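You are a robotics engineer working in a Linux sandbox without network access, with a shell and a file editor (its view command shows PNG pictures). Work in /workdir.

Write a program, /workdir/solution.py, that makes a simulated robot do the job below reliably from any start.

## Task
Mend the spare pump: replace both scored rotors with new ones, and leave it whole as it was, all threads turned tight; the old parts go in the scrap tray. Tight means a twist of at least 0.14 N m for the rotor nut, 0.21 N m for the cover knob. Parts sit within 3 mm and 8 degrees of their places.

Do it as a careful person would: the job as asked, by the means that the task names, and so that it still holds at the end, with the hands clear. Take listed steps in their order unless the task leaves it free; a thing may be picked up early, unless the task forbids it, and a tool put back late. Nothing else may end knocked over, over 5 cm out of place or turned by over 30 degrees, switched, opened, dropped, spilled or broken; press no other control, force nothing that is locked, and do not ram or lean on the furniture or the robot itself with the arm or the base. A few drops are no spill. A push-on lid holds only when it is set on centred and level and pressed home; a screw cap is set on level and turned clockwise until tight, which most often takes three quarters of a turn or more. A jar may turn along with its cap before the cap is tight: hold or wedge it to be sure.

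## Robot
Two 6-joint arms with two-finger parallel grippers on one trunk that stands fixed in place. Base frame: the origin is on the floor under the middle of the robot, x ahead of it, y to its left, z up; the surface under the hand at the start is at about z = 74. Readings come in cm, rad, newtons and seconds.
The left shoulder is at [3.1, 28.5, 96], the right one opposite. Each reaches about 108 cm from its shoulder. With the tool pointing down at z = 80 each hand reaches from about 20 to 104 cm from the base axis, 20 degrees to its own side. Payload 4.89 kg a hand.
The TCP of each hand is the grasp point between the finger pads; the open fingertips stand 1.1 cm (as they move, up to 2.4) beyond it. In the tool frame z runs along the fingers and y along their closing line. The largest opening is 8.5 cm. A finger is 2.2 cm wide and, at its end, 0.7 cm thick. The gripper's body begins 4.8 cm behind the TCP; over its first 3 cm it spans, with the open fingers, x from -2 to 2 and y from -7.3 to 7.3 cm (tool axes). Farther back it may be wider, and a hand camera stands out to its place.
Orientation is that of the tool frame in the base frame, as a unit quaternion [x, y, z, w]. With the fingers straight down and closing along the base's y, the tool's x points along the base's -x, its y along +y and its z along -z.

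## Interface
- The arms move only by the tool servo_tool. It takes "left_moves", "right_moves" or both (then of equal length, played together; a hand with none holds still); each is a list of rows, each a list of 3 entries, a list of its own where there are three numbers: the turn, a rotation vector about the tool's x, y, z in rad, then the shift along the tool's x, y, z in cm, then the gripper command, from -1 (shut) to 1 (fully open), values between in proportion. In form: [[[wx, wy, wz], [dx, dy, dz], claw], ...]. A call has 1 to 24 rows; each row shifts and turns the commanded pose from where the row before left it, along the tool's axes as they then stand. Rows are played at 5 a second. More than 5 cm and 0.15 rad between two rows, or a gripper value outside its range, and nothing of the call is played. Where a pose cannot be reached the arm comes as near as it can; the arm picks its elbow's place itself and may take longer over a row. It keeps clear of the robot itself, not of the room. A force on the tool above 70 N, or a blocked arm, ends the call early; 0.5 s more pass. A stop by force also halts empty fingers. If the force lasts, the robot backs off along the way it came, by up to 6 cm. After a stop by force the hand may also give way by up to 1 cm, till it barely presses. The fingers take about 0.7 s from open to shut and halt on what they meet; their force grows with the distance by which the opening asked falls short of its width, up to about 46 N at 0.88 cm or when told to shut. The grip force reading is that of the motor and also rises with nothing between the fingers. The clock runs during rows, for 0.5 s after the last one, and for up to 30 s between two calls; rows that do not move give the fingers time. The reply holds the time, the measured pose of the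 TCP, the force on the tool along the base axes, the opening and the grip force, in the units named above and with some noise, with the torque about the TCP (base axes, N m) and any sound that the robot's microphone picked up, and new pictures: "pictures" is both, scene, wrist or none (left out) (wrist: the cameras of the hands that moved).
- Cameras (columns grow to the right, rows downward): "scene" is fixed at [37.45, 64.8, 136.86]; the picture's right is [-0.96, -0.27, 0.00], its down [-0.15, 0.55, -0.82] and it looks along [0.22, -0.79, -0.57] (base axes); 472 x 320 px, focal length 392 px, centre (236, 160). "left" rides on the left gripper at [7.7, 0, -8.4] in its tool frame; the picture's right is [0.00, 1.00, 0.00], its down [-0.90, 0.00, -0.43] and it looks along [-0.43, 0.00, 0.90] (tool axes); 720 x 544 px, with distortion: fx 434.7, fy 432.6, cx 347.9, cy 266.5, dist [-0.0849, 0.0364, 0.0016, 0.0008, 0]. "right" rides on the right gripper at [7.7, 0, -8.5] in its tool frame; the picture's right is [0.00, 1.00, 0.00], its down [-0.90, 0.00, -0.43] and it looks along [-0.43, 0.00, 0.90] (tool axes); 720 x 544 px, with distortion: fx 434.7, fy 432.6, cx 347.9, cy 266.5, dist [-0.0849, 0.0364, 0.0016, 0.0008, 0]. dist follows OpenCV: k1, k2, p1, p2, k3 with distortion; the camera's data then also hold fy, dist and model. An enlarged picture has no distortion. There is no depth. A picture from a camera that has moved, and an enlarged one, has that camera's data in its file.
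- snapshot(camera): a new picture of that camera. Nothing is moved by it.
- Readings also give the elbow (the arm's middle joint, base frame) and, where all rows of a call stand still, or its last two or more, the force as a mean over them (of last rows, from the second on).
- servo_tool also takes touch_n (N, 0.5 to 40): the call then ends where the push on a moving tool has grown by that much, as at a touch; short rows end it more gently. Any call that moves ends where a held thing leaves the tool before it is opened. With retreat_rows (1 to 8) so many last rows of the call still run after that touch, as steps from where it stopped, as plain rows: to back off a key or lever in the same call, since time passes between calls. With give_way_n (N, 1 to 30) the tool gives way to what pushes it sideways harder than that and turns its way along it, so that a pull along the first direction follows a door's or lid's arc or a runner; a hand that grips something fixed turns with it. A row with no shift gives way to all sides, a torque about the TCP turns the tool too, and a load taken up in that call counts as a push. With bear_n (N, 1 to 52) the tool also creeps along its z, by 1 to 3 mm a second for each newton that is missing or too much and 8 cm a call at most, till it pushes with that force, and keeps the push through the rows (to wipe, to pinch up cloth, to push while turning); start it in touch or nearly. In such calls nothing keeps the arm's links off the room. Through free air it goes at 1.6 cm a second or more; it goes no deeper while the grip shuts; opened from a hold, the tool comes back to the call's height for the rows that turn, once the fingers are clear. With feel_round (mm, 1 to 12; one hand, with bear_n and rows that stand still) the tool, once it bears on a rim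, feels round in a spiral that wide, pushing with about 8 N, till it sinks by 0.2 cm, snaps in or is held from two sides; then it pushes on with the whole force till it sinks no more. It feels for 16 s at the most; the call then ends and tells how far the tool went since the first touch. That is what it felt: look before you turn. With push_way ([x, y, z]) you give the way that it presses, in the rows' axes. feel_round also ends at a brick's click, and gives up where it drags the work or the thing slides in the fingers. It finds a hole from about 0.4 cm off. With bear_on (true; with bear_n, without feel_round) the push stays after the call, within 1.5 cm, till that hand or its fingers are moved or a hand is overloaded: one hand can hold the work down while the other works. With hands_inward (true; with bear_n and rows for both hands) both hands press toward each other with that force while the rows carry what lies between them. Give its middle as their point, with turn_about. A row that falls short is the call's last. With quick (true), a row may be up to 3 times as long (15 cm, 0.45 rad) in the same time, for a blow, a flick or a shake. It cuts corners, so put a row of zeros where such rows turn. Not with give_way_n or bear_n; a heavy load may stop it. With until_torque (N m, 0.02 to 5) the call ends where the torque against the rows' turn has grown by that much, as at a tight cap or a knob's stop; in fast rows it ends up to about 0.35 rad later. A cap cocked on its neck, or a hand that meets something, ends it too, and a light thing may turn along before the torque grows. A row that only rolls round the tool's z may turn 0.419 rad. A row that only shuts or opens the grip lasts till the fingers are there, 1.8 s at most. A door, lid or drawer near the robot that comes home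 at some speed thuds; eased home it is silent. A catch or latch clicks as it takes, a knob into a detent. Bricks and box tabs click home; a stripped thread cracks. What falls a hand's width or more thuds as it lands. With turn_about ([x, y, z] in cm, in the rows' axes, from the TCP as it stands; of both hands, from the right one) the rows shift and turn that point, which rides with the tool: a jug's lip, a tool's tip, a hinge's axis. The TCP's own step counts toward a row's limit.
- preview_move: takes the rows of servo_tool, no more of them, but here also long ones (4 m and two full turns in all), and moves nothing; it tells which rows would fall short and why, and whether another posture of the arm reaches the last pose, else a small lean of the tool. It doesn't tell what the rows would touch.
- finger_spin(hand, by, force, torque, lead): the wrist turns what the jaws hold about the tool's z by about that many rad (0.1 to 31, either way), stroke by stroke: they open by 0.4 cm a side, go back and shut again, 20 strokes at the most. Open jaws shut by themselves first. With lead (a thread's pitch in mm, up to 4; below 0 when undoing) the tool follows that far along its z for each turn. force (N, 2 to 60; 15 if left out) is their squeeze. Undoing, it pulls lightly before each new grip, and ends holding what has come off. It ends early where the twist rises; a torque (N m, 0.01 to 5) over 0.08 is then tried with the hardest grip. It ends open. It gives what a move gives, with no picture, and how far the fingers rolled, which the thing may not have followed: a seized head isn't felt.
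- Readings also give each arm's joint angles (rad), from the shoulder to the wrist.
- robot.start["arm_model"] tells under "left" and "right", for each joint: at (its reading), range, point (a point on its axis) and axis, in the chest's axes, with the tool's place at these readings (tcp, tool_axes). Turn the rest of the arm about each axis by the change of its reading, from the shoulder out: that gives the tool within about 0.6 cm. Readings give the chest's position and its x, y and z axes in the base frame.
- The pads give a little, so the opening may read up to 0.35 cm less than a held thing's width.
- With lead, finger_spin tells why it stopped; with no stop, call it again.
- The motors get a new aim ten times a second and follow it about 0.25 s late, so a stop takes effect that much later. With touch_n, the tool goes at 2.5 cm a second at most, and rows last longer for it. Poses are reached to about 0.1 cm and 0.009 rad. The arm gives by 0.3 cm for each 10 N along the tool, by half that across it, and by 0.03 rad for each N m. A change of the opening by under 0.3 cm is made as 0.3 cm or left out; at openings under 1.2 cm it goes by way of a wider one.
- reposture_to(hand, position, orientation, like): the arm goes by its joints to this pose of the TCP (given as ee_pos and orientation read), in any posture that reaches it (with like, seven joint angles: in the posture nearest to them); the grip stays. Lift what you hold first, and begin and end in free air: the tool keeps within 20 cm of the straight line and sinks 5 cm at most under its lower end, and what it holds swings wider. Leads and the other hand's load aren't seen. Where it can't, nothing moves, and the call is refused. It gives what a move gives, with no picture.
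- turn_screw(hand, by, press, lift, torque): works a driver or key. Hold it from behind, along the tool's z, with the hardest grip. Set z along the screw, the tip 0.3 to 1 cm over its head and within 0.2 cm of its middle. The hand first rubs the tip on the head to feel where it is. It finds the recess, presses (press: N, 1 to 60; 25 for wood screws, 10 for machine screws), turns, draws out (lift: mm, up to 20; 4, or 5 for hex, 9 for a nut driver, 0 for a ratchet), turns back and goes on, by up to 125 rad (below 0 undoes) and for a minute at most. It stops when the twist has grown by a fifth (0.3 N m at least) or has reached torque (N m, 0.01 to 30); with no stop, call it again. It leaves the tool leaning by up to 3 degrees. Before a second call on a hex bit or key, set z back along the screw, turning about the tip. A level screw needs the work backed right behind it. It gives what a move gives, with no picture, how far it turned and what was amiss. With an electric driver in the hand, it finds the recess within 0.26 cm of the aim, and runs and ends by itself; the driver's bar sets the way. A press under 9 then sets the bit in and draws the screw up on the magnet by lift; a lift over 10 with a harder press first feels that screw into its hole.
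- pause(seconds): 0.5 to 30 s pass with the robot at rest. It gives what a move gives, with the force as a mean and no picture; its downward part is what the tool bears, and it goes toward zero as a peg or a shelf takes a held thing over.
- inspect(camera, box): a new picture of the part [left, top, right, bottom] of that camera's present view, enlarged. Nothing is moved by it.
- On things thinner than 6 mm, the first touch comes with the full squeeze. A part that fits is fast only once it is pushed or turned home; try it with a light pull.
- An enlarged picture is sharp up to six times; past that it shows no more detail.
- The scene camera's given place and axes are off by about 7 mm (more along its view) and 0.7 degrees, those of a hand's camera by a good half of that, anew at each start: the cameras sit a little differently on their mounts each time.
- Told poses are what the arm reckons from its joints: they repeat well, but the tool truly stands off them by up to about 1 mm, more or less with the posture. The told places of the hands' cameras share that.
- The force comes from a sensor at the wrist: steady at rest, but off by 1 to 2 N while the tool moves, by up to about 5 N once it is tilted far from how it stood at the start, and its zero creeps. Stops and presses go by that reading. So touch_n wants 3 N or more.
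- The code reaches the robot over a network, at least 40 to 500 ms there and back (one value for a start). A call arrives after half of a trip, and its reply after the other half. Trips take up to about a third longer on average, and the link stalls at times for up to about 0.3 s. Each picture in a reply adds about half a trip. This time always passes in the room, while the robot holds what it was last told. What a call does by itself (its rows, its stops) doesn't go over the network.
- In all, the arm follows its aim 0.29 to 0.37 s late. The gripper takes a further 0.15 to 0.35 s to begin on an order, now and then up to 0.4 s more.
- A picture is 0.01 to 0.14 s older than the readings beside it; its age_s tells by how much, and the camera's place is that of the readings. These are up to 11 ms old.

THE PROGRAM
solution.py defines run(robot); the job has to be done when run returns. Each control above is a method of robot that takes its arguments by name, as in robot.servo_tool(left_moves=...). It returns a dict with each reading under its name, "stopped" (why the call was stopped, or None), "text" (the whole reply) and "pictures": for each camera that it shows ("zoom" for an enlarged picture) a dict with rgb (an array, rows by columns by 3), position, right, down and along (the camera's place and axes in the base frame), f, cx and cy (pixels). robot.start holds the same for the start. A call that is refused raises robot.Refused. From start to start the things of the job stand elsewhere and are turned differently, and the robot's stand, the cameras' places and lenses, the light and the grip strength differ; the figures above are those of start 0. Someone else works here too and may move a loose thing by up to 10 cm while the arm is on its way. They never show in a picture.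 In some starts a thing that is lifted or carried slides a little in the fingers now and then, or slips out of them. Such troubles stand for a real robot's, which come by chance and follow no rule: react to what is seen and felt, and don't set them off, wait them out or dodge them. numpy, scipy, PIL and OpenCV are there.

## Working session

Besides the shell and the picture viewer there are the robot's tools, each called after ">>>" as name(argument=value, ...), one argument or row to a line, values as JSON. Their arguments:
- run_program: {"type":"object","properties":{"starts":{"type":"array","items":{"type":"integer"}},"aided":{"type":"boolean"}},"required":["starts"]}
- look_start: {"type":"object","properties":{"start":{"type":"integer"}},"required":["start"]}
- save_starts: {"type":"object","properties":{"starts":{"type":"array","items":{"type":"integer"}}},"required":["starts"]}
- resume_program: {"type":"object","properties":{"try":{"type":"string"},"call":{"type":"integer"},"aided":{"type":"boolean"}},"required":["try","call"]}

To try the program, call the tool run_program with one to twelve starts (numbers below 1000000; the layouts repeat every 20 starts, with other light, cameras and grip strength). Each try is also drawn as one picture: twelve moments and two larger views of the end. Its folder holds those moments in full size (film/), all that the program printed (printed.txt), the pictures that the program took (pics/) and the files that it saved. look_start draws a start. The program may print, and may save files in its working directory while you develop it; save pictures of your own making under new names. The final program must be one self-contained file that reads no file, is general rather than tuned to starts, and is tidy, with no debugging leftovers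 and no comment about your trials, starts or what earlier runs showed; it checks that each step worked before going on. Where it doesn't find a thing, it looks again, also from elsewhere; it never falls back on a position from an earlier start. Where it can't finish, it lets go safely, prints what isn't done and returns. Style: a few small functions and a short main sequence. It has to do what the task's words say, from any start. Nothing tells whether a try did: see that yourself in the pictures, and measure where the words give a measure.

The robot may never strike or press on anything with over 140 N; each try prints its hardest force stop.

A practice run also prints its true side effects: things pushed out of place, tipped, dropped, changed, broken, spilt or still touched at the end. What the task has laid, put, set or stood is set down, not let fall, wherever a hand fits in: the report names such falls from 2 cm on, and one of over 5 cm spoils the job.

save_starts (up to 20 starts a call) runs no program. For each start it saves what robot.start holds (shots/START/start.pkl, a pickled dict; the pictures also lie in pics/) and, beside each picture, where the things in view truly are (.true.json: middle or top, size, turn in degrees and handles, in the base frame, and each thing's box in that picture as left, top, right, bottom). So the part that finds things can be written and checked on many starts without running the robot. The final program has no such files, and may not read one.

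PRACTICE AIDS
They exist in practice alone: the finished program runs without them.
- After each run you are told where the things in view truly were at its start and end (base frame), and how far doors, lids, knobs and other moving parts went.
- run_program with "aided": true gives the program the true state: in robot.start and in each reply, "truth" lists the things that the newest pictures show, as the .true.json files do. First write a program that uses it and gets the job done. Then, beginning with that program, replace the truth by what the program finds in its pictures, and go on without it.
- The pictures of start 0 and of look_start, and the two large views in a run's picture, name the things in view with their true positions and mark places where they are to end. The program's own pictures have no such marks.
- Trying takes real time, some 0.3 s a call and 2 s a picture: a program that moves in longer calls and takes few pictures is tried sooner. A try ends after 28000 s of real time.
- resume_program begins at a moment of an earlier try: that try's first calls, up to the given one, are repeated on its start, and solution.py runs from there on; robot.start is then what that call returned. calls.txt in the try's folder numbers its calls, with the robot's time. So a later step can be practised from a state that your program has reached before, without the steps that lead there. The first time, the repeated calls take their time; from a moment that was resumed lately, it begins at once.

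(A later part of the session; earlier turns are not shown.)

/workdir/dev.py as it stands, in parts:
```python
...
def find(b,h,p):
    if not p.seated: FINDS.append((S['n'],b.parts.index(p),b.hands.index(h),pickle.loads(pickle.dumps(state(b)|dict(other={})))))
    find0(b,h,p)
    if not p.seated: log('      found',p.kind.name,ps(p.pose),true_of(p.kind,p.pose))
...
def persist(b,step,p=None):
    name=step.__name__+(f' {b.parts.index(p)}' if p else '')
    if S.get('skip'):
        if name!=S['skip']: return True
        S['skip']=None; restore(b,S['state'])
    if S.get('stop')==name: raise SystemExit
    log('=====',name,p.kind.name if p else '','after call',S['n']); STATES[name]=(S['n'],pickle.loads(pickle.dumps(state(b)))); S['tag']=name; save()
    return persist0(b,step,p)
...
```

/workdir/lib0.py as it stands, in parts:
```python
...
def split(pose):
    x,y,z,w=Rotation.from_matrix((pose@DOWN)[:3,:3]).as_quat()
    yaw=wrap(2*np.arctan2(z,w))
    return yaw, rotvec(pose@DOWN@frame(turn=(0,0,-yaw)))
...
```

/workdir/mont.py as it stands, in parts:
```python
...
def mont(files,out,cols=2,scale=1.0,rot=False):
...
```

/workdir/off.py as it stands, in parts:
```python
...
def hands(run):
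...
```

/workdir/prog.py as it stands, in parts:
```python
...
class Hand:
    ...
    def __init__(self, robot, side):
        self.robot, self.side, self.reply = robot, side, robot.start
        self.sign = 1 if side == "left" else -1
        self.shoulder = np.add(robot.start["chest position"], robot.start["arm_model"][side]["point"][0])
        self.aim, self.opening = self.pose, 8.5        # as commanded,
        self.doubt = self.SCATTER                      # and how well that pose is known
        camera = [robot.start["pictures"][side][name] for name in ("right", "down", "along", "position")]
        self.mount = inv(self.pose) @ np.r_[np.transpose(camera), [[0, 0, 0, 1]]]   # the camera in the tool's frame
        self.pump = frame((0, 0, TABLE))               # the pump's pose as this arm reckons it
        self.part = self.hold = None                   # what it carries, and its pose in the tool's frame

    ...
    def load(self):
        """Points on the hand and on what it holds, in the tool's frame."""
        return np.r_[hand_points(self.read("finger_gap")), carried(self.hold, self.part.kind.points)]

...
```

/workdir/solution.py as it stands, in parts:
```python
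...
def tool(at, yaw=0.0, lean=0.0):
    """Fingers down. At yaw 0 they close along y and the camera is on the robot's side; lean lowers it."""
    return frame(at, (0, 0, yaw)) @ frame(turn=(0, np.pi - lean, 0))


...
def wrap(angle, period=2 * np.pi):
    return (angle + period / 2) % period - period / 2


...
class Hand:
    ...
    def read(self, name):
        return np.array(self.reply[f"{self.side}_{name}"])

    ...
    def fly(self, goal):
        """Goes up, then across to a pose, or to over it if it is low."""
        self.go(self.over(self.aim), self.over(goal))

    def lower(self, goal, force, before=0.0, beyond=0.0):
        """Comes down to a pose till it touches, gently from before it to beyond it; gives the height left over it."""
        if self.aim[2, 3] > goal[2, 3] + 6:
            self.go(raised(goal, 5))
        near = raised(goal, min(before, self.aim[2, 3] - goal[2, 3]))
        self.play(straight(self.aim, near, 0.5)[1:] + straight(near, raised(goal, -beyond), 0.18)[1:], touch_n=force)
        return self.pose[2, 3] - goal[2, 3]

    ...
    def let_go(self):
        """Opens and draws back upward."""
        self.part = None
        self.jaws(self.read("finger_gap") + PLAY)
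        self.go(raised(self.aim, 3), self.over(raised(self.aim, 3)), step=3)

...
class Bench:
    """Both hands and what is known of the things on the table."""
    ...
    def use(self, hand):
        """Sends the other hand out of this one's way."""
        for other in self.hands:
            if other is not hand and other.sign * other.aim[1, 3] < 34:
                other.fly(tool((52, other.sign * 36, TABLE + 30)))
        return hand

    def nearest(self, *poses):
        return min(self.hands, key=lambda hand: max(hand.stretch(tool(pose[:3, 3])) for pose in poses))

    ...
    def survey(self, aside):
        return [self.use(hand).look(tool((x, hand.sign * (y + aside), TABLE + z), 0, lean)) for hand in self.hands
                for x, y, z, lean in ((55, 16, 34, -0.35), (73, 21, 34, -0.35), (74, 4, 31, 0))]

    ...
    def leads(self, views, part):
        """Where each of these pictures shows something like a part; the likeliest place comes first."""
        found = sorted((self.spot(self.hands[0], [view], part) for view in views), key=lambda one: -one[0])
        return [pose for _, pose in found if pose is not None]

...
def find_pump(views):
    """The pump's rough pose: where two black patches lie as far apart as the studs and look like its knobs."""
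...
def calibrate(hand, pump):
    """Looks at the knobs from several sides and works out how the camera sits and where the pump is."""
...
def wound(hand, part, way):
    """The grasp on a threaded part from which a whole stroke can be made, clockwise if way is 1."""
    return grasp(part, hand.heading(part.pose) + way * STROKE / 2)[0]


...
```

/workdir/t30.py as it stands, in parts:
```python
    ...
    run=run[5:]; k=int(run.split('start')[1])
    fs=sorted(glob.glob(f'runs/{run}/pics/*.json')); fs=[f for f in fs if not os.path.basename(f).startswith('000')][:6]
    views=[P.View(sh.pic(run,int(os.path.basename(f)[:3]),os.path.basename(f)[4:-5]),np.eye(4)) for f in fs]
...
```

View /workdir/runs/029_start221/film.png

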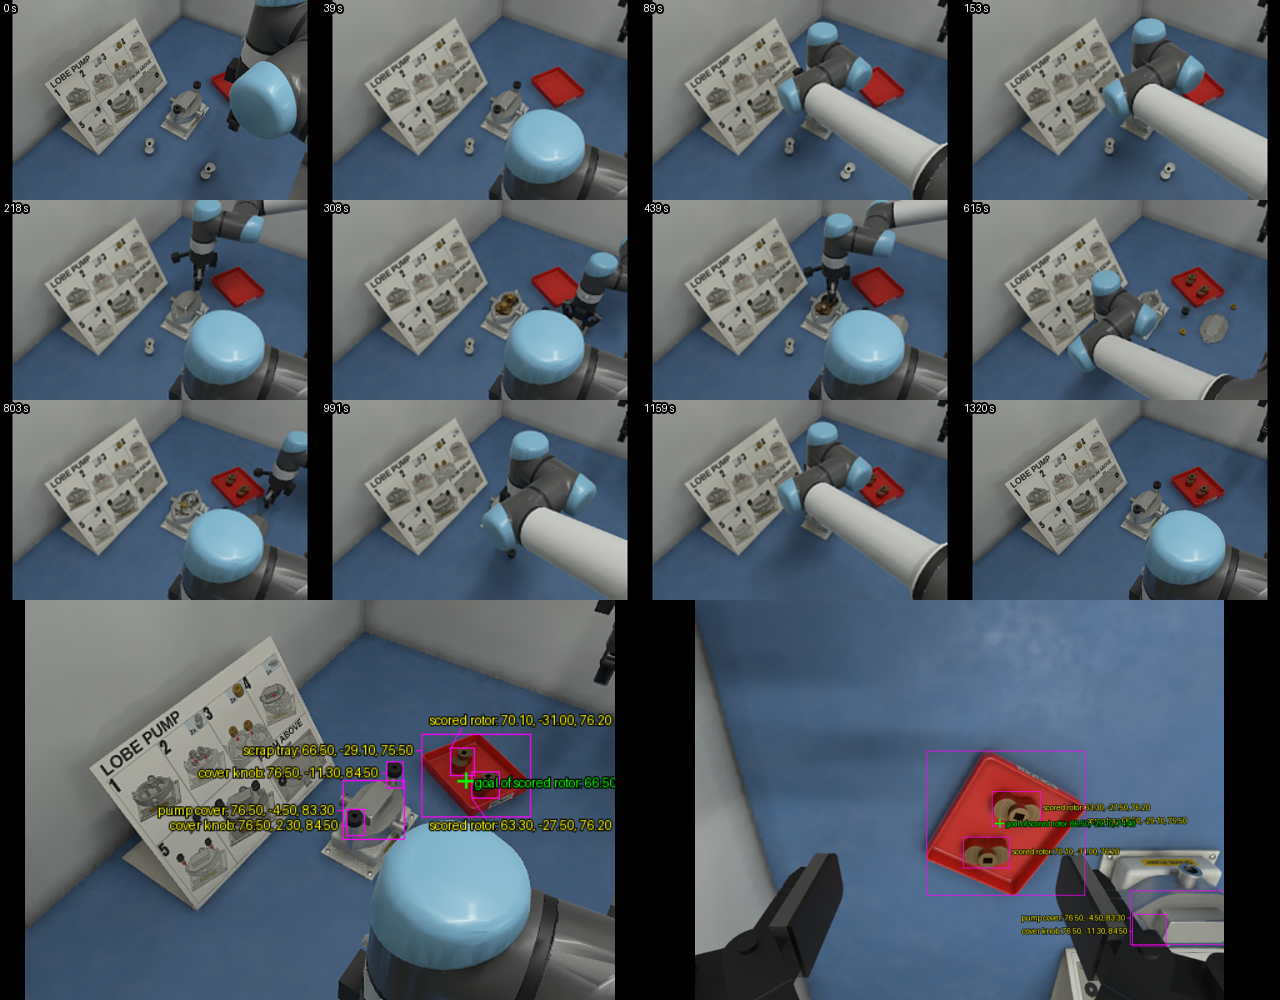

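>>> run_program(
  starts=[304,305,306,307,308,309,310,311,312,313,314,315],
)

```text
start 304: the program ran to its end; ended at 1246 s after 510 calls; force stops 0; side effects: none; picture: runs/030_start304/film.png
truly, at the start (base frame, cm): new rotor middle [50.0, 28.5, 75.8], turned 119.0 degrees; new rotor middle [48.7, 13.2, 75.8], turned 89.0 degrees; pump cover middle [61.5, 0.5, 83.3], turned -90.0 degrees; cover knob middle [61.5, 7.3, 84.5], turned -90.0 degrees; cover knob middle [61.5, -6.3, 84.5], turned -90.0 degrees; scrap tray top [70.6, -35.3, 74.4], turned -120.0 degrees; pump leaflet middle [83.4, 2.6, 87.3], turned -77.0 degrees; scrap tray middle [70.6, -35.3, 75.5], turned -120.0 degrees
truly, at the end (base frame, cm): pump cover middle [61.5, 0.5, 83.3], turned -90.0 degrees; cover knob middle [61.5, 7.3, 84.5], turned -167.0 degrees; cover knob middle [61.5, -6.3, 84.5], turned -155.0 degrees; scored rotor middle [74.0, -37.3, 76.2], turned -90.0 degrees; scored rotor middle [67.5, -33.6, 76.2], turned -120.0 degrees; scrap tray top [70.6, -35.3, 74.4], turned -120.0 degrees; scrap tray middle [70.6, -35.3, 75.5], turned -120.0 degrees

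start 305: the program ran to its end; ended at 1250 s after 503 calls; force stops 0; side effects: none; picture: runs/030_start305/film.png
truly, at the start (base frame, cm): new rotor middle [85.4, 19.4, 75.8], turned -22.0 degrees; new rotor middle [67.1, 7.6, 75.8], turned 172.0 degrees; pump cover middle [81.5, 0.5, 83.3], turned -90.0 degrees; cover knob middle [81.5, 7.3, 84.5], turned -90.0 degrees; cover knob middle [81.5, -6.3, 84.5], turned -90.0 degrees; scrap tray top [75.4, -32.5, 74.4], turned -106.0 degrees; scrap tray middle [75.4, -32.5, 75.5], turned -106.0 degrees
truly, at the end (base frame, cm): pump cover middle [81.5, 0.5, 83.3], turned -90.0 degrees; cover knob middle [81.5, 7.3, 84.5], turned -160.0 degrees; cover knob middle [81.5, -6.3, 84.5], turned -160.0 degrees; scored rotor middle [71.9, -31.5, 76.2], turned -75.0 degrees; scored rotor middle [79.3, -33.6, 76.2], turned -105.0 degrees; scrap tray top [75.4, -32.5, 74.4], turned -106.0 degrees; scrap tray middle [75.4, -32.5, 75.5], turned -106.0 degrees

start 306: the program ran to its end; ended at 1305 s after 532 calls; force stops 0; side effects: none; picture: runs/030_start306/film.png
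truly, at the start (base frame, cm): new rotor middle [68.5, 14.5, 75.8], turned -101.0 degrees; new rotor middle [92.8, 19.3, 75.8], turned -159.0 degrees; pump cover middle [81.5, 0.5, 83.3], turned -90.0 degrees; cover knob middle [81.5, 7.3, 84.5], turned -90.0 degrees; cover knob middle [81.5, -6.3, 84.5], turned -90.0 degrees; scrap tray top [75.9, -21.2, 74.4], turned -109.0 degrees; scrap tray middle [75.9, -21.2, 75.5], turned -109.0 degrees
truly, at the end (base frame, cm): pump cover middle [81.6, 0.4, 83.3], turned -90.0 degrees; cover knob middle [81.5, 7.3, 84.5], turned -156.0 degrees; cover knob middle [81.5, -6.3, 84.5], turned -160.0 degrees; scored rotor middle [79.7, -22.4, 76.2], turned -90.0 degrees; scored rotor middle [72.6, -20.1, 76.2], turned -105.0 degrees; scrap tray top [75.9, -21.2, 74.4], turned -109.0 degrees; scrap tray middle [75.9, -21.2, 75.5], turned -109.0 degrees

start 307: the program ran to its end; ended at 1471 s after 555 calls; force stops 0; side effects: none; picture: runs/030_start307/film.png
truly, at the start (base frame, cm): new rotor middle [83.7, 28.3, 75.8], turned 121.0 degrees; new rotor middle [66.3, 13.0, 75.8], turned 52.0 degrees; pump cover middle [81.5, 0.5, 83.3], turned -90.0 degrees; cover knob middle [81.5, 7.3, 84.5], turned -90.0 degrees; cover knob middle [81.5, -6.3, 84.5], turned -90.0 degrees; scrap tray top [69.7, -24.7, 74.4], turned -95.0 degrees; scrap tray middle [69.7, -24.7, 75.5], turned -95.0 degrees
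truly, at the end (base frame, cm): pump cover middle [81.5, 0.4, 83.3], turned -90.0 degrees; cover knob middle [81.5, 7.3, 84.5], turned -165.0 degrees; cover knob middle [81.5, -6.3, 84.5], turned -157.0 degrees; scored rotor middle [73.5, -25.0, 76.2], turned -60.0 degrees; scored rotor middle [66.0, -24.4, 76.2], turned -105.0 degrees; scrap tray top [69.7, -24.7, 74.4], turned -95.0 degrees; scrap tray middle [69.7, -24.7, 75.5], turned -95.0 degrees
Mishap: the new rotor slipped out of the fingers.
Mishap: the rotor nut slipped out of the fingers.
Mishap: the rotor nut slipped out of the fingers.

start 308: the program ran to its end; ended at 1278 s after 557 calls; force stops 0; side effects: none; picture: runs/030_start308/film.png
truly, at the start (base frame, cm): new rotor middle [63.4, 10.1, 75.8], turned -119.0 degrees; new rotor middle [73.8, 11.6, 75.8], turned -108.0 degrees; pump cover middle [71.5, -4.5, 83.3], turned -90.0 degrees; cover knob middle [71.5, 2.3, 84.5], turned -90.0 degrees; cover knob middle [71.5, -11.3, 84.5], turned -90.0 degrees; scrap tray top [58.5, -32.8, 74.4], turned -69.0 degrees; scrap tray middle [58.5, -32.8, 75.5], turned -69.0 degrees
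truly, at the end (base frame, cm): pump cover middle [71.5, -4.5, 83.3], turned -90.0 degrees; cover knob middle [71.5, 2.3, 84.5], turned -170.0 degrees; cover knob middle [71.5, -11.3, 84.5], turned -154.0 degrees; scored rotor middle [55.1, -34.5, 76.2], turned -49.0 degrees; scored rotor middle [62.2, -31.8, 76.2], turned -90.0 degrees; scrap tray top [58.5, -32.8, 74.4], turned -69.0 degrees; scrap tray middle [58.5, -32.8, 75.5], turned -69.0 degrees
Mishap: the scored rotor slipped out of the fingers.
Mishap: the rotor nut isn't between the fingers.

start 309: the program ran to its end; ended at 1206 s after 511 calls; force stops 0; side effects: none; picture: runs/030_start309/film.png
truly, at the start (base frame, cm): new rotor middle [78.3, 16.7, 75.8], turned -149.0 degrees; new rotor middle [84.6, 30.1, 75.8], turned 143.0 degrees; pump cover middle [71.5, 0.5, 83.3], turned -90.0 degrees; cover knob middle [71.5, 7.3, 84.5], turned -90.0 degrees; cover knob middle [71.5, -6.3, 84.5], turned -90.0 degrees; scrap tray top [59.6, -29.6, 74.4], turned -56.0 degrees; scrap tray middle [59.6, -29.6, 75.5], turned -56.0 degrees; pump leaflet middle [95.0, -4.1, 87.3], turned -87.0 degrees
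truly, at the end (base frame, cm): pump cover middle [71.5, 0.5, 83.3], turned -90.0 degrees; cover knob middle [71.5, 7.3, 84.5], turned -159.0 degrees; cover knob middle [71.5, -6.3, 84.5], turned -152.0 degrees; scored rotor middle [56.6, -31.8, 76.2], turned -30.0 degrees; scored rotor middle [62.9, -27.7, 76.2], turned -75.0 degrees; scrap tray top [59.6, -29.6, 74.4], turned -56.0 degrees; scrap tray middle [59.6, -29.6, 75.5], turned -56.0 degrees

start 310: the program ran to its end; ended at 2164 s after 859 calls; force stops 0; side effects: none; picture: runs/030_start310/film.png
truly, at the start (base frame, cm): new rotor middle [92.9, -11.1, 75.8], turned -85.0 degrees; new rotor middle [77.4, 18.3, 75.8], turned -111.0 degrees; pump cover middle [81.5, -4.5, 83.3], turned -90.0 degrees; cover knob middle [81.5, 2.3, 84.5], turned -90.0 degrees; cover knob middle [81.5, -11.3, 84.5], turned -90.0 degrees; scrap tray top [79.8, -29.9, 74.4], turned -93.0 degrees; scrap tray middle [79.8, -29.9, 75.5], turned -93.0 degrees
truly, at the end (base frame, cm): pump cover middle [81.6, -4.5, 83.3], turned -90.0 degrees; cover knob middle [81.5, 2.3, 84.5], turned -161.0 degrees; cover knob middle [81.5, -11.3, 84.5], turned 176.0 degrees; scored rotor middle [83.8, -30.3, 76.2], turned -76.0 degrees; scored rotor middle [76.4, -29.7, 76.2], turned -106.0 degrees; scrap tray top [80.0, -30.0, 74.4], turned -94.0 degrees; scrap tray middle [80.0, -30.0, 75.5], turned -94.0 degrees
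Mishap: the cover knob slipped out of the fingers.
Mishap: the new rotor slipped out of the fingers.
Mishap: the rotor nut slipped out of the fingers.
Mishap: something is in the way of the fingers at the rotor nut.
Mishap: something is in the way of the fingers at the rotor nut.
Mishap: the rotor nut slipped out of the fingers.
Mishap: the rotor nut's thread didn't catch.
Mishap: the rotor nut's thread didn't catch.

start 311: the program ran to its end; ended at 1214 s after 527 calls; force stops 0; side effects: none; picture: runs/030_start311/film.png
truly, at the start (base frame, cm): new rotor middle [59.5, 17.3, 75.8], turned -58.0 degrees; new rotor middle [85.4, 16.9, 75.8], turned 46.0 degrees; pump cover middle [76.5, -4.5, 83.3], turned -90.0 degrees; cover knob middle [76.5, 2.3, 84.5], turned -90.0 degrees; cover knob middle [76.5, -11.3, 84.5], turned -90.0 degrees; scrap tray top [72.9, -31.2, 74.4], turned -96.0 degrees; scrap tray middle [72.9, -31.2, 75.5], turned -96.0 degrees
truly, at the end (base frame, cm): pump cover middle [76.5, -4.5, 83.3], turned -90.0 degrees; cover knob middle [76.5, 2.3, 84.5], turned -170.0 degrees; cover knob middle [76.5, -11.3, 84.5], turned -164.0 degrees; scored rotor middle [76.7, -31.5, 76.2], turned -75.0 degrees; scored rotor middle [69.2, -30.8, 76.2], turned -105.0 degrees; scrap tray top [72.9, -31.2, 74.4], turned -96.0 degrees; scrap tray middle [72.9, -31.2, 75.5], turned -96.0 degrees
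Mishap: the rotor nut slipped out of the fingers.

start 312: the program ran to its end; ended at 1414 s after 596 calls; force stops 0; side effects: none; picture: runs/030_start312/film.png
truly, at the start (base frame, cm): new rotor middle [82.4, 16.8, 75.8], turned 159.0 degrees; new rotor middle [56.3, -9.2, 75.8], turned 67.0 degrees; pump cover middle [71.5, -4.5, 83.3], turned -90.0 degrees; cover knob middle [71.5, 2.3, 84.5], turned -90.0 degrees; cover knob middle [71.5, -11.3, 84.5], turned -90.0 degrees; scrap tray top [61.4, -37.4, 74.4], turned -109.0 degrees; scrap tray middle [61.4, -37.4, 75.5], turned -109.0 degrees
truly, at the end (base frame, cm): pump cover middle [71.5, -4.5, 83.3], turned -91.0 degrees; cover knob middle [71.5, 2.3, 84.5], turned -105.0 degrees; cover knob middle [71.5, -11.3, 84.5], turned -151.0 degrees; scored rotor middle [65.1, -38.7, 76.2], turned -90.0 degrees; scored rotor middle [58.0, -36.3, 76.2], turned -120.0 degrees; scrap tray top [61.4, -37.4, 74.4], turned -109.0 degrees; scrap tray middle [61.4, -37.4, 75.5], turned -109.0 degrees
Mishap: the cover knob slipped out of the fingers.
Mishap: the cover knob slipped out of the fingers.
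Mishap: the cover knob slipped out of the fingers.
Mishap: the cover knob slipped out of the fingers.
Mishap: the cover knob slipped out of the fingers.

start 313: the program ran to its end; ended at 1239 s after 514 calls; force stops 0; side effects: none; picture: runs/030_start313/film.png
truly, at the start (base frame, cm): new rotor middle [78.2, 9.7, 75.8], turned 120.0 degrees; new rotor middle [74.3, 23.8, 75.8], turned 27.0 degrees; pump cover middle [71.5, -4.5, 83.3], turned -90.0 degrees; cover knob middle [71.5, 2.3, 84.5], turned -90.0 degrees; cover knob middle [71.5, -11.3, 84.5], turned -90.0 degrees; scrap tray top [63.9, -27.5, 74.4], turned -65.0 degrees; scrap tray middle [63.9, -27.5, 75.5], turned -65.0 degrees
truly, at the end (base frame, cm): pump cover middle [71.6, -4.5, 83.3], turned -90.0 degrees; cover knob middle [71.5, 2.3, 84.5], turned -165.0 degrees; cover knob middle [71.5, -11.3, 84.5], turned -163.0 degrees; scored rotor middle [60.7, -29.3, 76.2], turned -45.0 degrees; scored rotor middle [67.7, -26.1, 76.2], turned -90.0 degrees; scrap tray top [63.9, -27.5, 74.4], turned -65.0 degrees; scrap tray middle [63.9, -27.5, 75.5], turned -65.0 degrees

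start 314: the program ran to its end; ended at 1271 s after 505 calls; force stops 0; side effects: none; picture: runs/030_start314/film.png
truly, at the start (base frame, cm): new rotor middle [66.3, 0.7, 75.8], turned 172.0 degrees; new rotor middle [82.6, 23.4, 75.8], turned 51.0 degrees; pump cover middle [81.5, 0.5, 83.3], turned -90.0 degrees; cover knob middle [81.5, 7.3, 84.5], turned -90.0 degrees; cover knob middle [81.5, -6.3, 84.5], turned -90.0 degrees; scrap tray top [68.7, -20.1, 74.4], turned -127.0 degrees; scrap tray middle [68.7, -20.1, 75.5], turned -127.0 degrees
truly, at the end (base frame, cm): pump cover middle [81.6, 0.4, 83.3], turned -90.0 degrees; cover knob middle [81.5, 7.3, 84.5], turned -163.0 degrees; cover knob middle [81.5, -6.3, 84.5], turned -162.0 degrees; scored rotor middle [65.7, -18.0, 76.2], turned 30.0 degrees; scored rotor middle [71.8, -22.5, 76.2], turned -105.0 degrees; scrap tray top [68.7, -20.1, 74.4], turned -127.0 degrees; scrap tray middle [68.7, -20.1, 75.5], turned -127.0 degrees

start 315: the program ran to its end; ended at 1263 s after 510 calls; force stops 0; side effects: none; picture: runs/030_start315/film.png
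truly, at the start (base frame, cm): new rotor middle [72.0, 2.4, 75.8], turned 92.0 degrees; new rotor middle [75.8, 19.9, 75.8], turned -29.0 degrees; pump cover middle [81.5, 0.5, 83.3], turned -90.0 degrees; cover knob middle [81.5, 7.3, 84.5], turned -90.0 degrees; cover knob middle [81.5, -6.3, 84.5], turned -90.0 degrees; scrap tray top [79.1, -36.3, 74.4], turned -97.0 degrees
truly, at the end (base frame, cm): pump cover middle [81.5, 0.4, 83.3], turned -91.0 degrees; cover knob middle [81.5, 7.3, 84.5], turned -156.0 degrees; cover knob middle [81.5, -6.3, 84.5], turned -157.0 degrees; scored rotor middle [83.1, -37.0, 76.2], turned -75.0 degrees; scored rotor middle [75.6, -36.1, 76.2], turned -120.0 degrees; scrap tray top [79.1, -36.3, 74.4], turned -97.0 degrees; scrap tray middle [79.1, -36.3, 75.5], turned -97.0 degrees; pump leaflet middle [105.6, -7.4, 87.3], turned -83.0 degrees
```

```bash
cd /workdir && ls runs/030_start310/pics | tail -8 && cat runs/030_start310/pics/$(ls runs/030_start310/pics | grep json | tail -1) | head -c 900; echo; cat > inside.py <<'E'
"""inside.py RUN... : last picture of each try that shows the open pump with brass on both shafts, cropped."""
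import sys,glob,json,re,cv2,numpy as np,mont
PUMP={0:(71.5,.5),1:(76.5,-4.5),2:(71.5,.5),3:(76.5,.5),4:(61.5,.5),5:(81.5,.5),6:(81.5,.5),7:(81.5,.5),8:(71.5,-4.5),9:(71.5,.5),10:(81.5,-4.5),11:(76.5,-4.5),12:(71.5,-4.5),13:(71.5,-4.5),14:(81.5,.5),15:(81.5,.5),16:(66.5,.5),17:(81.5,.5),18:(81.5,.5),19:(81.5,.5)}
def proj(c,P):
    R=np.array([c['right'],c['down'],c['along']]); q=(np.array(P)-c['position'])@R.T
    K=np.array([[c['f'],0,c['cx']],[0,c.get('fy',c['f']),c['cy']],[0,0,1]])
    return cv2.projectPoints(q,np.zeros(3),np.zeros(3),K,np.array(c.get('dist',[0]*5),float))[0][:,0],q[:,2]
ims=[]
for d in sorted(sum((glob.glob(f'runs/{r}_start*') for r in sys.argv[1:]),[])):
    s=int(d.split('start')[1]); x,y=PUMP[s%20]; got=None
    fs=sorted(f for f in glob.glob(d+'/pics/*.json') if 'true' not in f and 'scene' not in f)
    for f in fs[::-1][:len(fs)//2]:
        c=json.load(open(f)); m=cv2.imread(f[:-5]+'.png')
        px,z=proj(c,[(x,y+2.25,83.6),(x,y-2.25,83.6)])
        if (z<3).any() or (px<0).any() or (px>(719,543)).any(): continue
        ok=[]
        for (u,v),zz in zip(px,z):
            r=int(1.0*435/zz); p=m[max(0,int(v)-r):int(v)+r,max(0,int(u)-r):int(u)+r].astype(float)+10
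            ok.append((np.log(p[...,1]/p[...,0])>0.45).mean())
        if min(ok)>0.2: got=f,m,px.mean(0),z.mean(); break
    if not got: o=np.zeros((250,250,3),np.uint8); name='none'
    else:
        f,m,(u,v),z=got; k=250/(17*435/z)
        o=cv2.warpAffine(m,np.array([[-k,0,125+k*u],[0,-k,125+k*v]]),(250,250),flags=cv2.INTER_CUBIC); name=f'{int(f.split("/")[-1][:3])}/{len(fs)}'
    cv2.putText(o,f'{s} {name}',(4,14),0,0.5,(0,255,255),1,cv2.LINE_AA); ims.append(o)
mont.mont(ims,'v/inside.png',6)
E
python3 inside.py 029 030
```

```text
919_right.json
919_right.png
921_right.json
921_right.png
923_right.json
923_right.png
925_right.json
925_right.png
{"position": [68.69, -29.8, 101.84], "right": [0.0019, 1.0, 0.0028], "down": [0.9016, -0.0029, 0.4324], "along": [0.4324, 0.0017, -0.9016], "f": 434.7, "cx": 347.9, "cy": 266.5, "fy": 432.6, "dist": [-0.0849, 0.0364, 0.0016, 0.0008, 0], "model": "radial", "age_s": 0.031}
```

View /workdir/v/inside.png

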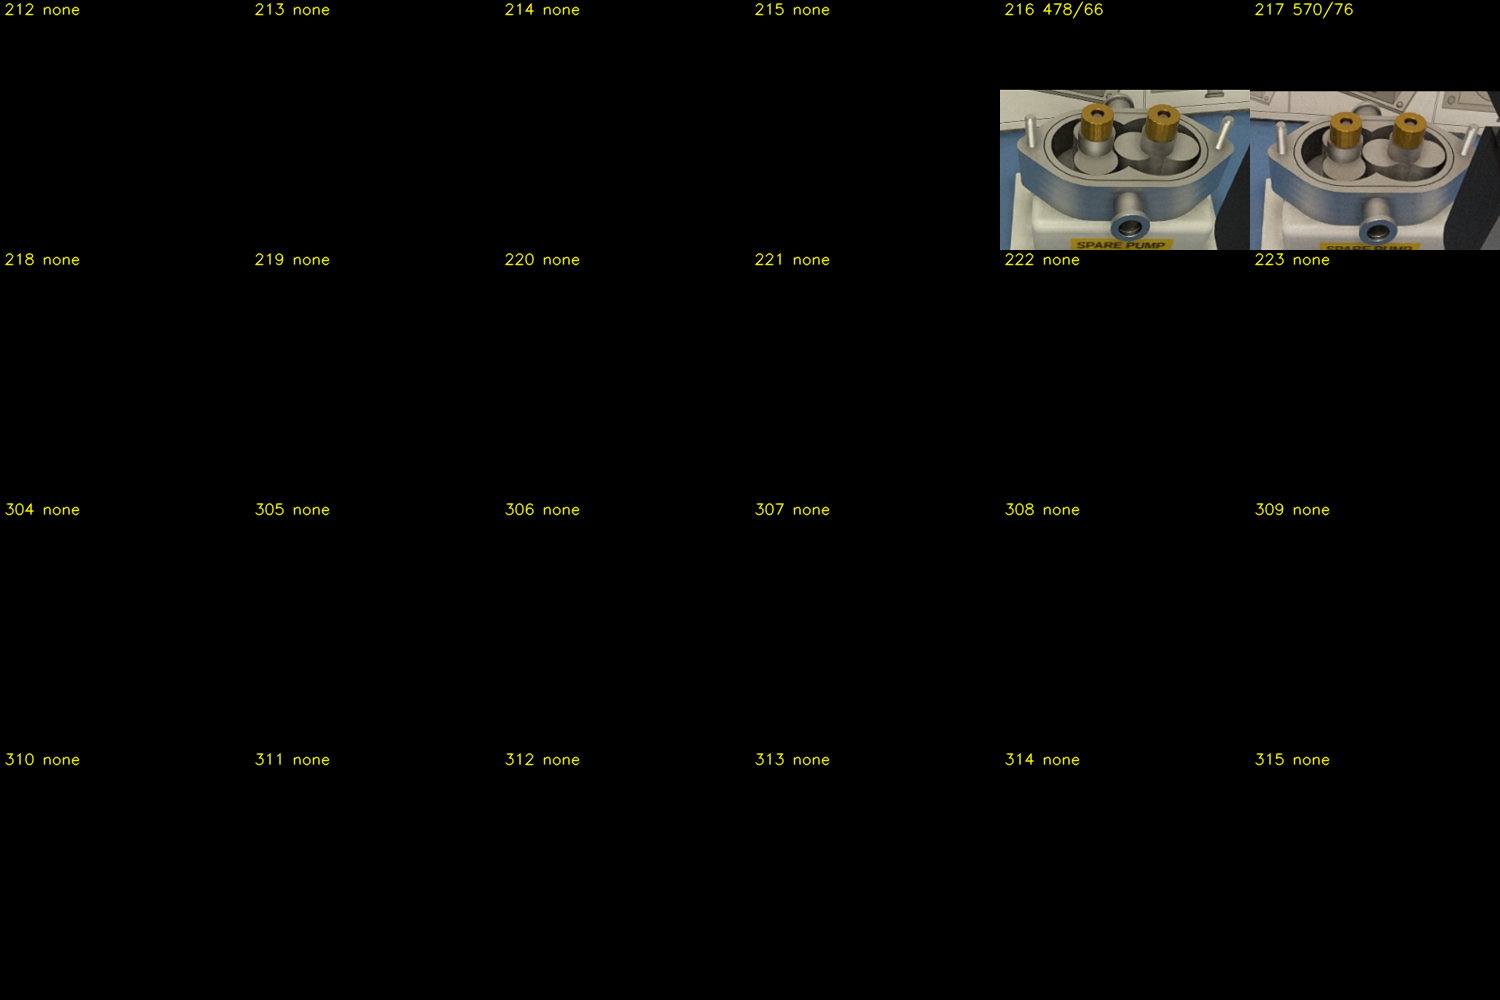

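```bash
cd /workdir && cp solution.py final_v1.py && cat > audit.py <<'E'
"""From the end of a try: does any thread yield to the asked twist, and what lies under the cover?"""
import sys; sys.path.insert(0,'/workdir')
import dev, numpy as np, cv2
P=dev.P
def body(robot):
    b=P.Bench(robot); out=[]
    views=b.survey(0); pump=P.find_pump(views)
    for h in b.hands[::-1]: P.calibrate(b.use(h),pump)
    for p in b.knobs+[b.cover]+b.nuts: p.pose,p.seated=h.pump@p.seat,True
    b.tray.pose=next(iter(b.leads(views,b.tray)),None)
    def truth(h,name,pose):
        T=[t for t in robot.snapshot(camera=h.side)['truth'] if t['name']==name and 'centre' in t and np.hypot(*(np.array(t['centre'][:2])-pose[:2,3]))<1.2]
        return T[0] if T else None
    def test(part):
        h=b.use(b.nearest(part.pose)); b.find(h,part); k=part.kind
        pose=P.wound(h,part,0); h.opening=k.width+1.5; h.fly(pose); h.lower(pose,8)
        y0=truth(h,k.name,part.pose)['yaw']
        h.reply=r=robot.finger_spin(hand=h.side,by=1.0,torque=k.tight,lead=10*k.pitch); h.aim=h.pose; h.doubt=100*h.SCATTER; h.opening=k.width+1
        y1=truth(h,k.name,part.pose)['yaw']
        out.append(f"{k.name[6:]} yields {P.wrap(y0-y1,360):.0f}{'' if 'torque asked' in (r['stopped'] or '') else '(no stop)'};")
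        h.let_go()
    for p in b.knobs: test(p)
    for p in b.knobs+[b.cover]: P.persist(b,P.take_off,p)
    h=b.use(b.hands[1]); h.opening=8.5; h.fly(P.tool(h.pump[:3,3]))
    r=robot.snapshot(camera='right'); cv2.imwrite('open.png',r['pictures']['right']['rgb'][::-1,::-1,::-1])
    out+= [f"{t['name']} {t['centre']} y{t['yaw']:.0f} t{t['tilt']:.0f};" for t in r['truth'] if t['name'] in('new rotor','rotor nut') and 'centre' in t]
    for p in b.nuts: test(p)
    print(*out)
def run(robot): dev.run(robot,body)
E
cp audit.py solution.py; for d in runs/030_*; do echo $d $(tail -1 $d/calls.txt); done
python3 - <<'E'
import pickle
F,T=pickle.load(open('/workdir/runs/028_start22/finds.pkl','rb'))
seen=set()
for n in sorted(T):
    for t in T[n]:
        if t['name'] in('scored rotor','rotor nut','new rotor') and 'centre' in t and t['centre'][2]>80 and abs(t['centre'][0]-71.5)<1:
            k=(t['name'],tuple(t['centre']))
            if k not in seen: seen.add(k); print(n,t)
E
```

```text
runs/030_start304 510 1245.7 s servo_tool
runs/030_start305 503 1249.5 s servo_tool
runs/030_start306 532 1304.5 s servo_tool
runs/030_start307 555 1470.8 s servo_tool
runs/030_start308 557 1277.6 s servo_tool
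runs/030_start309 511 1205.8 s servo_tool
runs/030_start310 859 2163.8 s servo_tool
runs/030_start311 527 1213.9 s servo_tool
runs/030_start312 596 1413.8 s snapshot
runs/030_start313 514 1238.6 s servo_tool
runs/030_start314 505 1271.2 s servo_tool
runs/030_start315 510 1263.0 s snapshot
142 {'name': 'rotor nut', 'centre': [71.5, 2.7, 83.6], 'size': [2.2, 2.2, 1.3], 'yaw': -90.0, 'tilt': 0, 'foot_top_z': [82.9, 84.2]}
142 {'name': 'scored rotor', 'centre': [71.5, 2.7, 81.1], 'size': [6.2, 3.1, 3.6], 'yaw': 0.0, 'tilt': 0, 'foot_top_z': [79.3, 82.9]}
142 {'name': 'scored rotor', 'centre': [71.5, -1.8, 81.1], 'size': [6.2, 3.1, 3.6], 'yaw': -90.0, 'tilt': 0, 'foot_top_z': [79.3, 82.9]}
178 {'name': 'rotor nut', 'centre': [71.5, -1.8, 83.6], 'size': [2.2, 2.2, 1.3], 'yaw': -90.0, 'tilt': 0, 'foot_top_z': [82.9, 84.2]}
283 {'name': 'new rotor', 'centre': [71.5, 2.7, 81.1], 'size': [6.2, 3.1, 3.6], 'yaw': 0.0, 'tilt': 0, 'foot_top_z': [79.3, 82.9]}
305 {'name': 'new rotor', 'centre': [71.5, -1.8, 81.1], 'size': [6.2, 3.1, 3.6], 'yaw': 93.0, 'tilt': 0, 'foot_top_z': [79.3, 82.9]}
```

>>> resume_program(
  try="030_start310",
  call=859,
  aided=true,
)

```text
start 310: the program ran to its end; ended at 2186 s after 13 calls; force stops 0; side effects: none; picture: runs/031_start310/film.png
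truly, at the start (base frame, cm): new rotor middle [92.9, -11.1, 75.8], turned -85.0 degrees; new rotor middle [77.4, 18.3, 75.8], turned -111.0 degrees; pump cover middle [81.5, -4.5, 83.3], turned -90.0 degrees; cover knob middle [81.5, 2.3, 84.5], turned -90.0 degrees; cover knob middle [81.5, -11.3, 84.5], turned -90.0 degrees; scrap tray top [79.8, -29.9, 74.4], turned -93.0 degrees; scrap tray middle [79.8, -29.9, 75.5], turned -93.0 degrees
truly, at the end (base frame, cm): pump cover middle [81.6, -4.5, 83.3], turned -90.0 degrees; cover knob middle [81.5, 2.3, 84.5], turned -161.0 degrees; cover knob middle [81.5, -11.3, 84.5], turned 176.0 degrees; scored rotor middle [83.8, -30.3, 76.2], turned -76.0 degrees; scored rotor middle [76.4, -29.7, 76.2], turned -106.0 degrees; scrap tray top [80.0, -30.0, 74.4], turned -94.0 degrees; pump leaflet middle [106.1, -4.8, 87.3], turned -90.0 degrees; scrap tray middle [80.0, -30.0, 75.5], turned -94.0 degrees
[13 2186s] EXC in  TypeError("'NoneType' object is not subscriptable")  cpu 2 mem 202
```

```bash
cd /workdir && cmp final_v1.py runs/030_start310/solution.py && echo "final_v1 = tested"; tail -22 runs/031_start310/log.txt | cut -c1-180
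```

```text
final_v1 = tested
      fit1 cover knob 0.40 c[0.55 0.  ] [100.27  -5.43  82.3 ] y0.5 t0.0 | d[18.77  5.87  0.05] dy0 T0
      fit1 cover knob 0.35 c[0.52 0.  ] [105.05   0.36  82.3 ] y-1.8 t0.0 | d[23.55 -1.94  0.05] dy0 T0
      fit1 cover knob 0.28 c[0.36 0.11] [101.89   8.15  82.3 ] y0.1 t0.0 | d[20.39  5.85  0.05] dy0 T0
      fit1 cover knob 0.35 c[0.89 0.25] [84.39 11.13 82.3 ] y-0.5 t0.0 | d[2.89 8.83 0.05] dy0 T0
      fit1 cover knob 0.36 c[0.51 0.06] [109.15  10.19  82.3 ] y2.5 t0.0 | d[27.65  7.89  0.05] dy0 T0
      fit1 cover knob 0.31 c[0.24 0.  ] [102.68  14.6   82.3 ] y-1.0 t0.0 | d[21.18 12.3   0.05] dy0 T0
      fit1 cover knob 0.29 c[0.32 0.36] [104.94  22.11  82.3 ] y-2.3 t0.0 | d[23.44 19.81  0.05] dy0 T0
Traceback (most recent call last):
  File "/workdir/dev.py", line 118, in run
    try: (body or P.run)(Robot(robot)); dig('END')
         ~~~~~~~~~~~~~~~^^^^^^^^^^^^^^
  File "solution.py", line 8, in body
    for h in b.hands[::-1]: P.calibrate(b.use(h),pump)
                            ~~~~~~~~~~~^^^^^^^^^^^^^^^
  File "/workdir/dev.py", line 63, in g
    r=f(*a,**k); after(r,*a,**k); return r
  File "/workdir/prog.py", line 641, in calibrate
    both = hand.look(tool(pump[:3, 3] + (-1, 0, 23)))
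                          ~~~~^^^^^^^
TypeError: 'NoneType' object is not subscriptable

## [13 2186s] EXC in  TypeError("'NoneType' object is not subscriptable")
```

```bash
cd /workdir && python3 - <<'E'
s=open('audit.py').read()
s=s.replace("    b=P.Bench(robot); out=[]\n","    robot.start['pictures']={s:robot.r.snapshot(camera=s)['pictures'][s] for s in('left','right')}\n    b=P.Bench(robot); out=[]\n")
open('audit.py','w').write(s)
E
cp audit.py solution.py
```

```text
(no output)
```

>>> resume_program(
  try="030_start310",
  call=859,
  aided=true,
)

```text
start 310: the program ran to its end; ended at 2632 s after 174 calls; force stops 0; side effects: none; picture: runs/032_start310/film.png
truly, at the start (base frame, cm): new rotor middle [92.9, -11.1, 75.8], turned -85.0 degrees; new rotor middle [77.4, 18.3, 75.8], turned -111.0 degrees; pump cover middle [81.5, -4.5, 83.3], turned -90.0 degrees; cover knob middle [81.5, 2.3, 84.5], turned -90.0 degrees; cover knob middle [81.5, -11.3, 84.5], turned -90.0 degrees; scrap tray top [79.8, -29.9, 74.4], turned -93.0 degrees; scrap tray middle [79.8, -29.9, 75.5], turned -93.0 degrees
truly, at the end (base frame, cm): new rotor middle [81.5, -6.8, 81.1], turned -90.0 degrees; new rotor middle [81.5, -2.3, 81.1], turned 180.0 degrees; pump cover middle [60.8, -26.2, 75.5], turned -105.0 degrees; rotor nut middle [81.5, -2.3, 83.6], turned -23.0 degrees; rotor nut middle [81.5, -6.8, 83.6], turned -156.0 degrees; cover knob middle [69.4, 9.5, 76.2], turned -20.0 degrees; cover knob middle [68.0, -17.2, 76.2], turned -45.0 degrees; scored rotor middle [83.8, -30.3, 76.2], turned -76.0 degrees; scored rotor middle [76.4, -29.7, 76.2], turned -106.0 degrees; scrap tray top [80.0, -30.0, 74.4], turned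 -94.0 degrees; pump leaflet middle [106.1, -4.8, 87.3], turned -90.0 degrees; scrap tray middle [80.0, -30.0, 75.5], turned -94.0 degrees
knob yields -4; knob yields -3; new rotor [81.5, -6.8, 81.1] y-90 t0; new rotor [81.5, -2.3, 81.1] y180 t0; rotor nut [81.5, -2.3, 83.6] y-23 t0; rotor nut [81.5, -6.8, 83.6] y-164 t0; nut yields 0; nut yields -8;
[172 2631s] END  cpu 8 mem 285
```

```bash
cd /workdir && cp final_v1.py solution.py; ls runs | tail -2
```

```text
031_start310
032_start310
```

```bash
cd /workdir && cp audit.py solution.py
```

```text
(no output)
```

>>> resume_program(
  try="030_start306",
  call=532,
  aided=true,
)

```text
start 306: the program ran to its end; ended at 1738 s after 177 calls; force stops 0; side effects: none; picture: runs/033_start306/film.png
truly, at the start (base frame, cm): new rotor middle [68.5, 14.5, 75.8], turned -101.0 degrees; new rotor middle [92.8, 19.3, 75.8], turned -159.0 degrees; pump cover middle [81.5, 0.5, 83.3], turned -90.0 degrees; cover knob middle [81.5, 7.3, 84.5], turned -90.0 degrees; cover knob middle [81.5, -6.3, 84.5], turned -90.0 degrees; scrap tray top [75.9, -21.2, 74.4], turned -109.0 degrees; scrap tray middle [75.9, -21.2, 75.5], turned -109.0 degrees
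truly, at the end (base frame, cm): new rotor middle [81.5, 2.7, 81.1], turned -179.0 degrees; new rotor middle [81.5, -1.8, 81.1], turned 90.0 degrees; pump cover middle [71.4, 25.7, 75.5], turned -60.0 degrees; rotor nut middle [81.5, 2.7, 83.6], turned -157.0 degrees; rotor nut middle [81.5, -1.8, 83.6], turned 146.0 degrees; cover knob middle [69.4, 14.6, 76.2], turned -18.0 degrees; cover knob middle [63.8, -10.8, 76.2], turned -18.0 degrees; scored rotor middle [79.7, -22.4, 76.2], turned -90.0 degrees; scored rotor middle [72.6, -20.1, 76.2], turned -105.0 degrees; scrap tray top [75.9, -21.2, 74.4], turned -109.0 degrees; scrap tray middle [75.9, -21.2, 75.5], turned -109.0 degrees; pump leaflet middle [107.9, 0.5, 87.3], turned -90.0 degrees
knob yields -2; knob yields -6; new rotor [81.5, 2.7, 81.1] y-179 t0; new rotor [81.5, -1.8, 81.1] y90 t0; rotor nut [81.5, 2.7, 83.6] y-158 t0; rotor nut [81.5, -1.8, 83.6] y139 t0; nut yields -1; nut yields -7;
[175 1738s] END  cpu 7 mem 282
```

>>> resume_program(
  try="030_start307",
  call=555,
  aided=true,
)

```text
start 307: the program ran to its end; ended at 1953 s after 181 calls; force stops 0; side effects: none; picture: runs/034_start307/film.png
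truly, at the start (base frame, cm): new rotor middle [83.7, 28.3, 75.8], turned 121.0 degrees; new rotor middle [66.3, 13.0, 75.8], turned 52.0 degrees; pump cover middle [81.5, 0.5, 83.3], turned -90.0 degrees; cover knob middle [81.5, 7.3, 84.5], turned -90.0 degrees; cover knob middle [81.5, -6.3, 84.5], turned -90.0 degrees; scrap tray top [69.7, -24.7, 74.4], turned -95.0 degrees; scrap tray middle [69.7, -24.7, 75.5], turned -95.0 degrees
truly, at the end (base frame, cm): new rotor middle [81.5, 2.8, 81.1], turned 179.0 degrees; new rotor middle [81.5, -1.8, 81.1], turned 91.0 degrees; pump cover middle [58.5, 12.5, 75.5], turned -75.0 degrees; rotor nut middle [81.5, 2.7, 83.6], turned 110.0 degrees; rotor nut middle [81.5, -1.8, 83.6], turned -152.0 degrees; cover knob middle [69.6, 14.6, 76.2], turned -24.0 degrees; cover knob middle [69.4, -11.4, 76.2], turned -17.0 degrees; scored rotor middle [66.0, -24.4, 76.2], turned -105.0 degrees; pump leaflet middle [102.6, -10.0, 87.3], turned -88.0 degrees; scrap tray middle [69.7, -24.7, 75.5], turned -95.0 degrees
knob yields -5; knob yields -5; new rotor [81.5, 2.8, 81.1] y179 t0; new rotor [81.5, -1.8, 81.1] y91 t0; rotor nut [81.5, 2.7, 83.6] y107 t0; rotor nut [81.5, -1.8, 83.6] y-159 t0; nut yields -3; nut yields -7;
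[179 1952s] END  cpu 7 mem 287
```

>>> resume_program(
  try="030_start308",
  call=557,
  aided=true,
)

```text
start 308: the program ran to its end; ended at 1670 s after 175 calls; force stops 0; side effects: none; picture: runs/035_start308/film.png
truly, at the start (base frame, cm): new rotor middle [63.4, 10.1, 75.8], turned -119.0 degrees; new rotor middle [73.8, 11.6, 75.8], turned -108.0 degrees; pump cover middle [71.5, -4.5, 83.3], turned -90.0 degrees; cover knob middle [71.5, 2.3, 84.5], turned -90.0 degrees; cover knob middle [71.5, -11.3, 84.5], turned -90.0 degrees; scrap tray top [58.5, -32.8, 74.4], turned -69.0 degrees; scrap tray middle [58.5, -32.8, 75.5], turned -69.0 degrees
truly, at the end (base frame, cm): new rotor middle [71.5, -2.3, 81.1], turned -180.0 degrees; new rotor middle [71.5, -6.8, 81.1], turned -91.0 degrees; pump cover middle [48.0, -16.7, 75.5], turned -105.0 degrees; rotor nut middle [71.5, -6.8, 83.6], turned 117.0 degrees; rotor nut middle [71.5, -2.3, 83.6], turned 155.0 degrees; cover knob middle [59.6, 9.4, 76.2], turned -27.0 degrees; cover knob middle [59.3, -17.8, 76.2], turned -14.0 degrees; pump leaflet middle [95.5, -7.3, 87.3], turned -92.0 degrees; scrap tray middle [58.5, -32.8, 75.5], turned -69.0 degrees
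knob yields -6; knob yields -3; new rotor [71.5, -2.3, 81.1] y-180 t0; new rotor [71.5, -6.8, 81.1] y-91 t0; rotor nut [71.5, -6.8, 83.6] y110 t0; rotor nut [71.5, -2.3, 83.6] y152 t0; nut yields -3; nut yields -7;
[173 1670s] END  cpu 8 mem 287
```

>>> resume_program(
  try="030_start309",
  call=511,
  aided=true,
)

```text
start 309: the program ran to its end; ended at 1623 s after 179 calls; force stops 0; side effects: none; picture: runs/036_start309/film.png
truly, at the start (base frame, cm): new rotor middle [78.3, 16.7, 75.8], turned -149.0 degrees; new rotor middle [84.6, 30.1, 75.8], turned 143.0 degrees; pump cover middle [71.5, 0.5, 83.3], turned -90.0 degrees; cover knob middle [71.5, 7.3, 84.5], turned -90.0 degrees; cover knob middle [71.5, -6.3, 84.5], turned -90.0 degrees; scrap tray top [59.6, -29.6, 74.4], turned -56.0 degrees; scrap tray middle [59.6, -29.6, 75.5], turned -56.0 degrees; pump leaflet middle [95.0, -4.1, 87.3], turned -87.0 degrees
truly, at the end (base frame, cm): new rotor middle [71.5, 2.7, 81.1], turned -180.0 degrees; new rotor middle [71.5, -1.8, 81.1], turned 90.0 degrees; pump cover middle [61.2, 25.7, 75.5], turned -60.0 degrees; rotor nut middle [71.5, 2.7, 83.6], turned -157.0 degrees; rotor nut middle [71.5, -1.8, 83.6], turned -150.0 degrees; cover knob middle [59.4, 14.4, 76.2], turned -19.0 degrees; cover knob middle [59.6, -13.5, 76.2], turned -14.0 degrees; scored rotor middle [56.6, -31.8, 76.2], turned -30.0 degrees; scored rotor middle [62.9, -27.7, 76.2], turned -75.0 degrees; scrap tray top [59.6, -29.6, 74.4], turned -56.0 degrees; pump leaflet middle [95.0, -4.1, 87.3], turned -87.0 degrees; scrap tray middle [59.6, -29.6, 75.5], turned -56.0 degrees
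knob yields -4; knob yields -3; new rotor [71.5, 2.7, 81.1] y-180 t0; new rotor [71.5, -1.8, 81.1] y90 t0; rotor nut [71.5, 2.7, 83.6] y-159 t0; rotor nut [71.5, -1.8, 83.6] y-156 t0; nut yields -2; nut yields -6;
[177 1623s] END  cpu 8 mem 293
```

>>> resume_program(
  try="030_start311",
  call=527,
  aided=true,
)

```text
start 311: the program ran to its end; ended at 1615 s after 175 calls; force stops 0; side effects: none; picture: runs/037_start311/film.png
truly, at the start (base frame, cm): new rotor middle [59.5, 17.3, 75.8], turned -58.0 degrees; new rotor middle [85.4, 16.9, 75.8], turned 46.0 degrees; pump cover middle [76.5, -4.5, 83.3], turned -90.0 degrees; cover knob middle [76.5, 2.3, 84.5], turned -90.0 degrees; cover knob middle [76.5, -11.3, 84.5], turned -90.0 degrees; scrap tray top [72.9, -31.2, 74.4], turned -96.0 degrees; scrap tray middle [72.9, -31.2, 75.5], turned -96.0 degrees
truly, at the end (base frame, cm): new rotor middle [76.5, -2.3, 81.1], turned 0.0 degrees; new rotor middle [76.5, -6.8, 81.1], turned 90.0 degrees; pump cover middle [54.6, -23.6, 75.5], turned -105.0 degrees; rotor nut middle [76.5, -2.3, 83.6], turned -151.0 degrees; rotor nut middle [76.5, -6.8, 83.6], turned -83.0 degrees; cover knob middle [64.4, 9.5, 76.2], turned -27.0 degrees; cover knob middle [64.1, -17.0, 76.2], turned -20.0 degrees; scored rotor middle [76.7, -31.5, 76.2], turned -75.0 degrees; scored rotor middle [69.2, -30.8, 76.2], turned -105.0 degrees; scrap tray top [72.9, -31.2, 74.4], turned -96.0 degrees; pump leaflet middle [101.5, -4.5, 87.3], turned -90.0 degrees; scrap tray middle [72.9, -31.2, 75.5], turned -96.0 degrees
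knob yields -7; knob yields -7; new rotor [76.5, -2.3, 81.1] y0 t0; new rotor [76.5, -6.8, 81.1] y90 t0; rotor nut [76.5, -2.3, 83.6] y-155 t0; rotor nut [76.5, -6.8, 83.6] y-83 t0; nut yields -4; nut yields 0;
[173 1615s] END  cpu 8 mem 293
```

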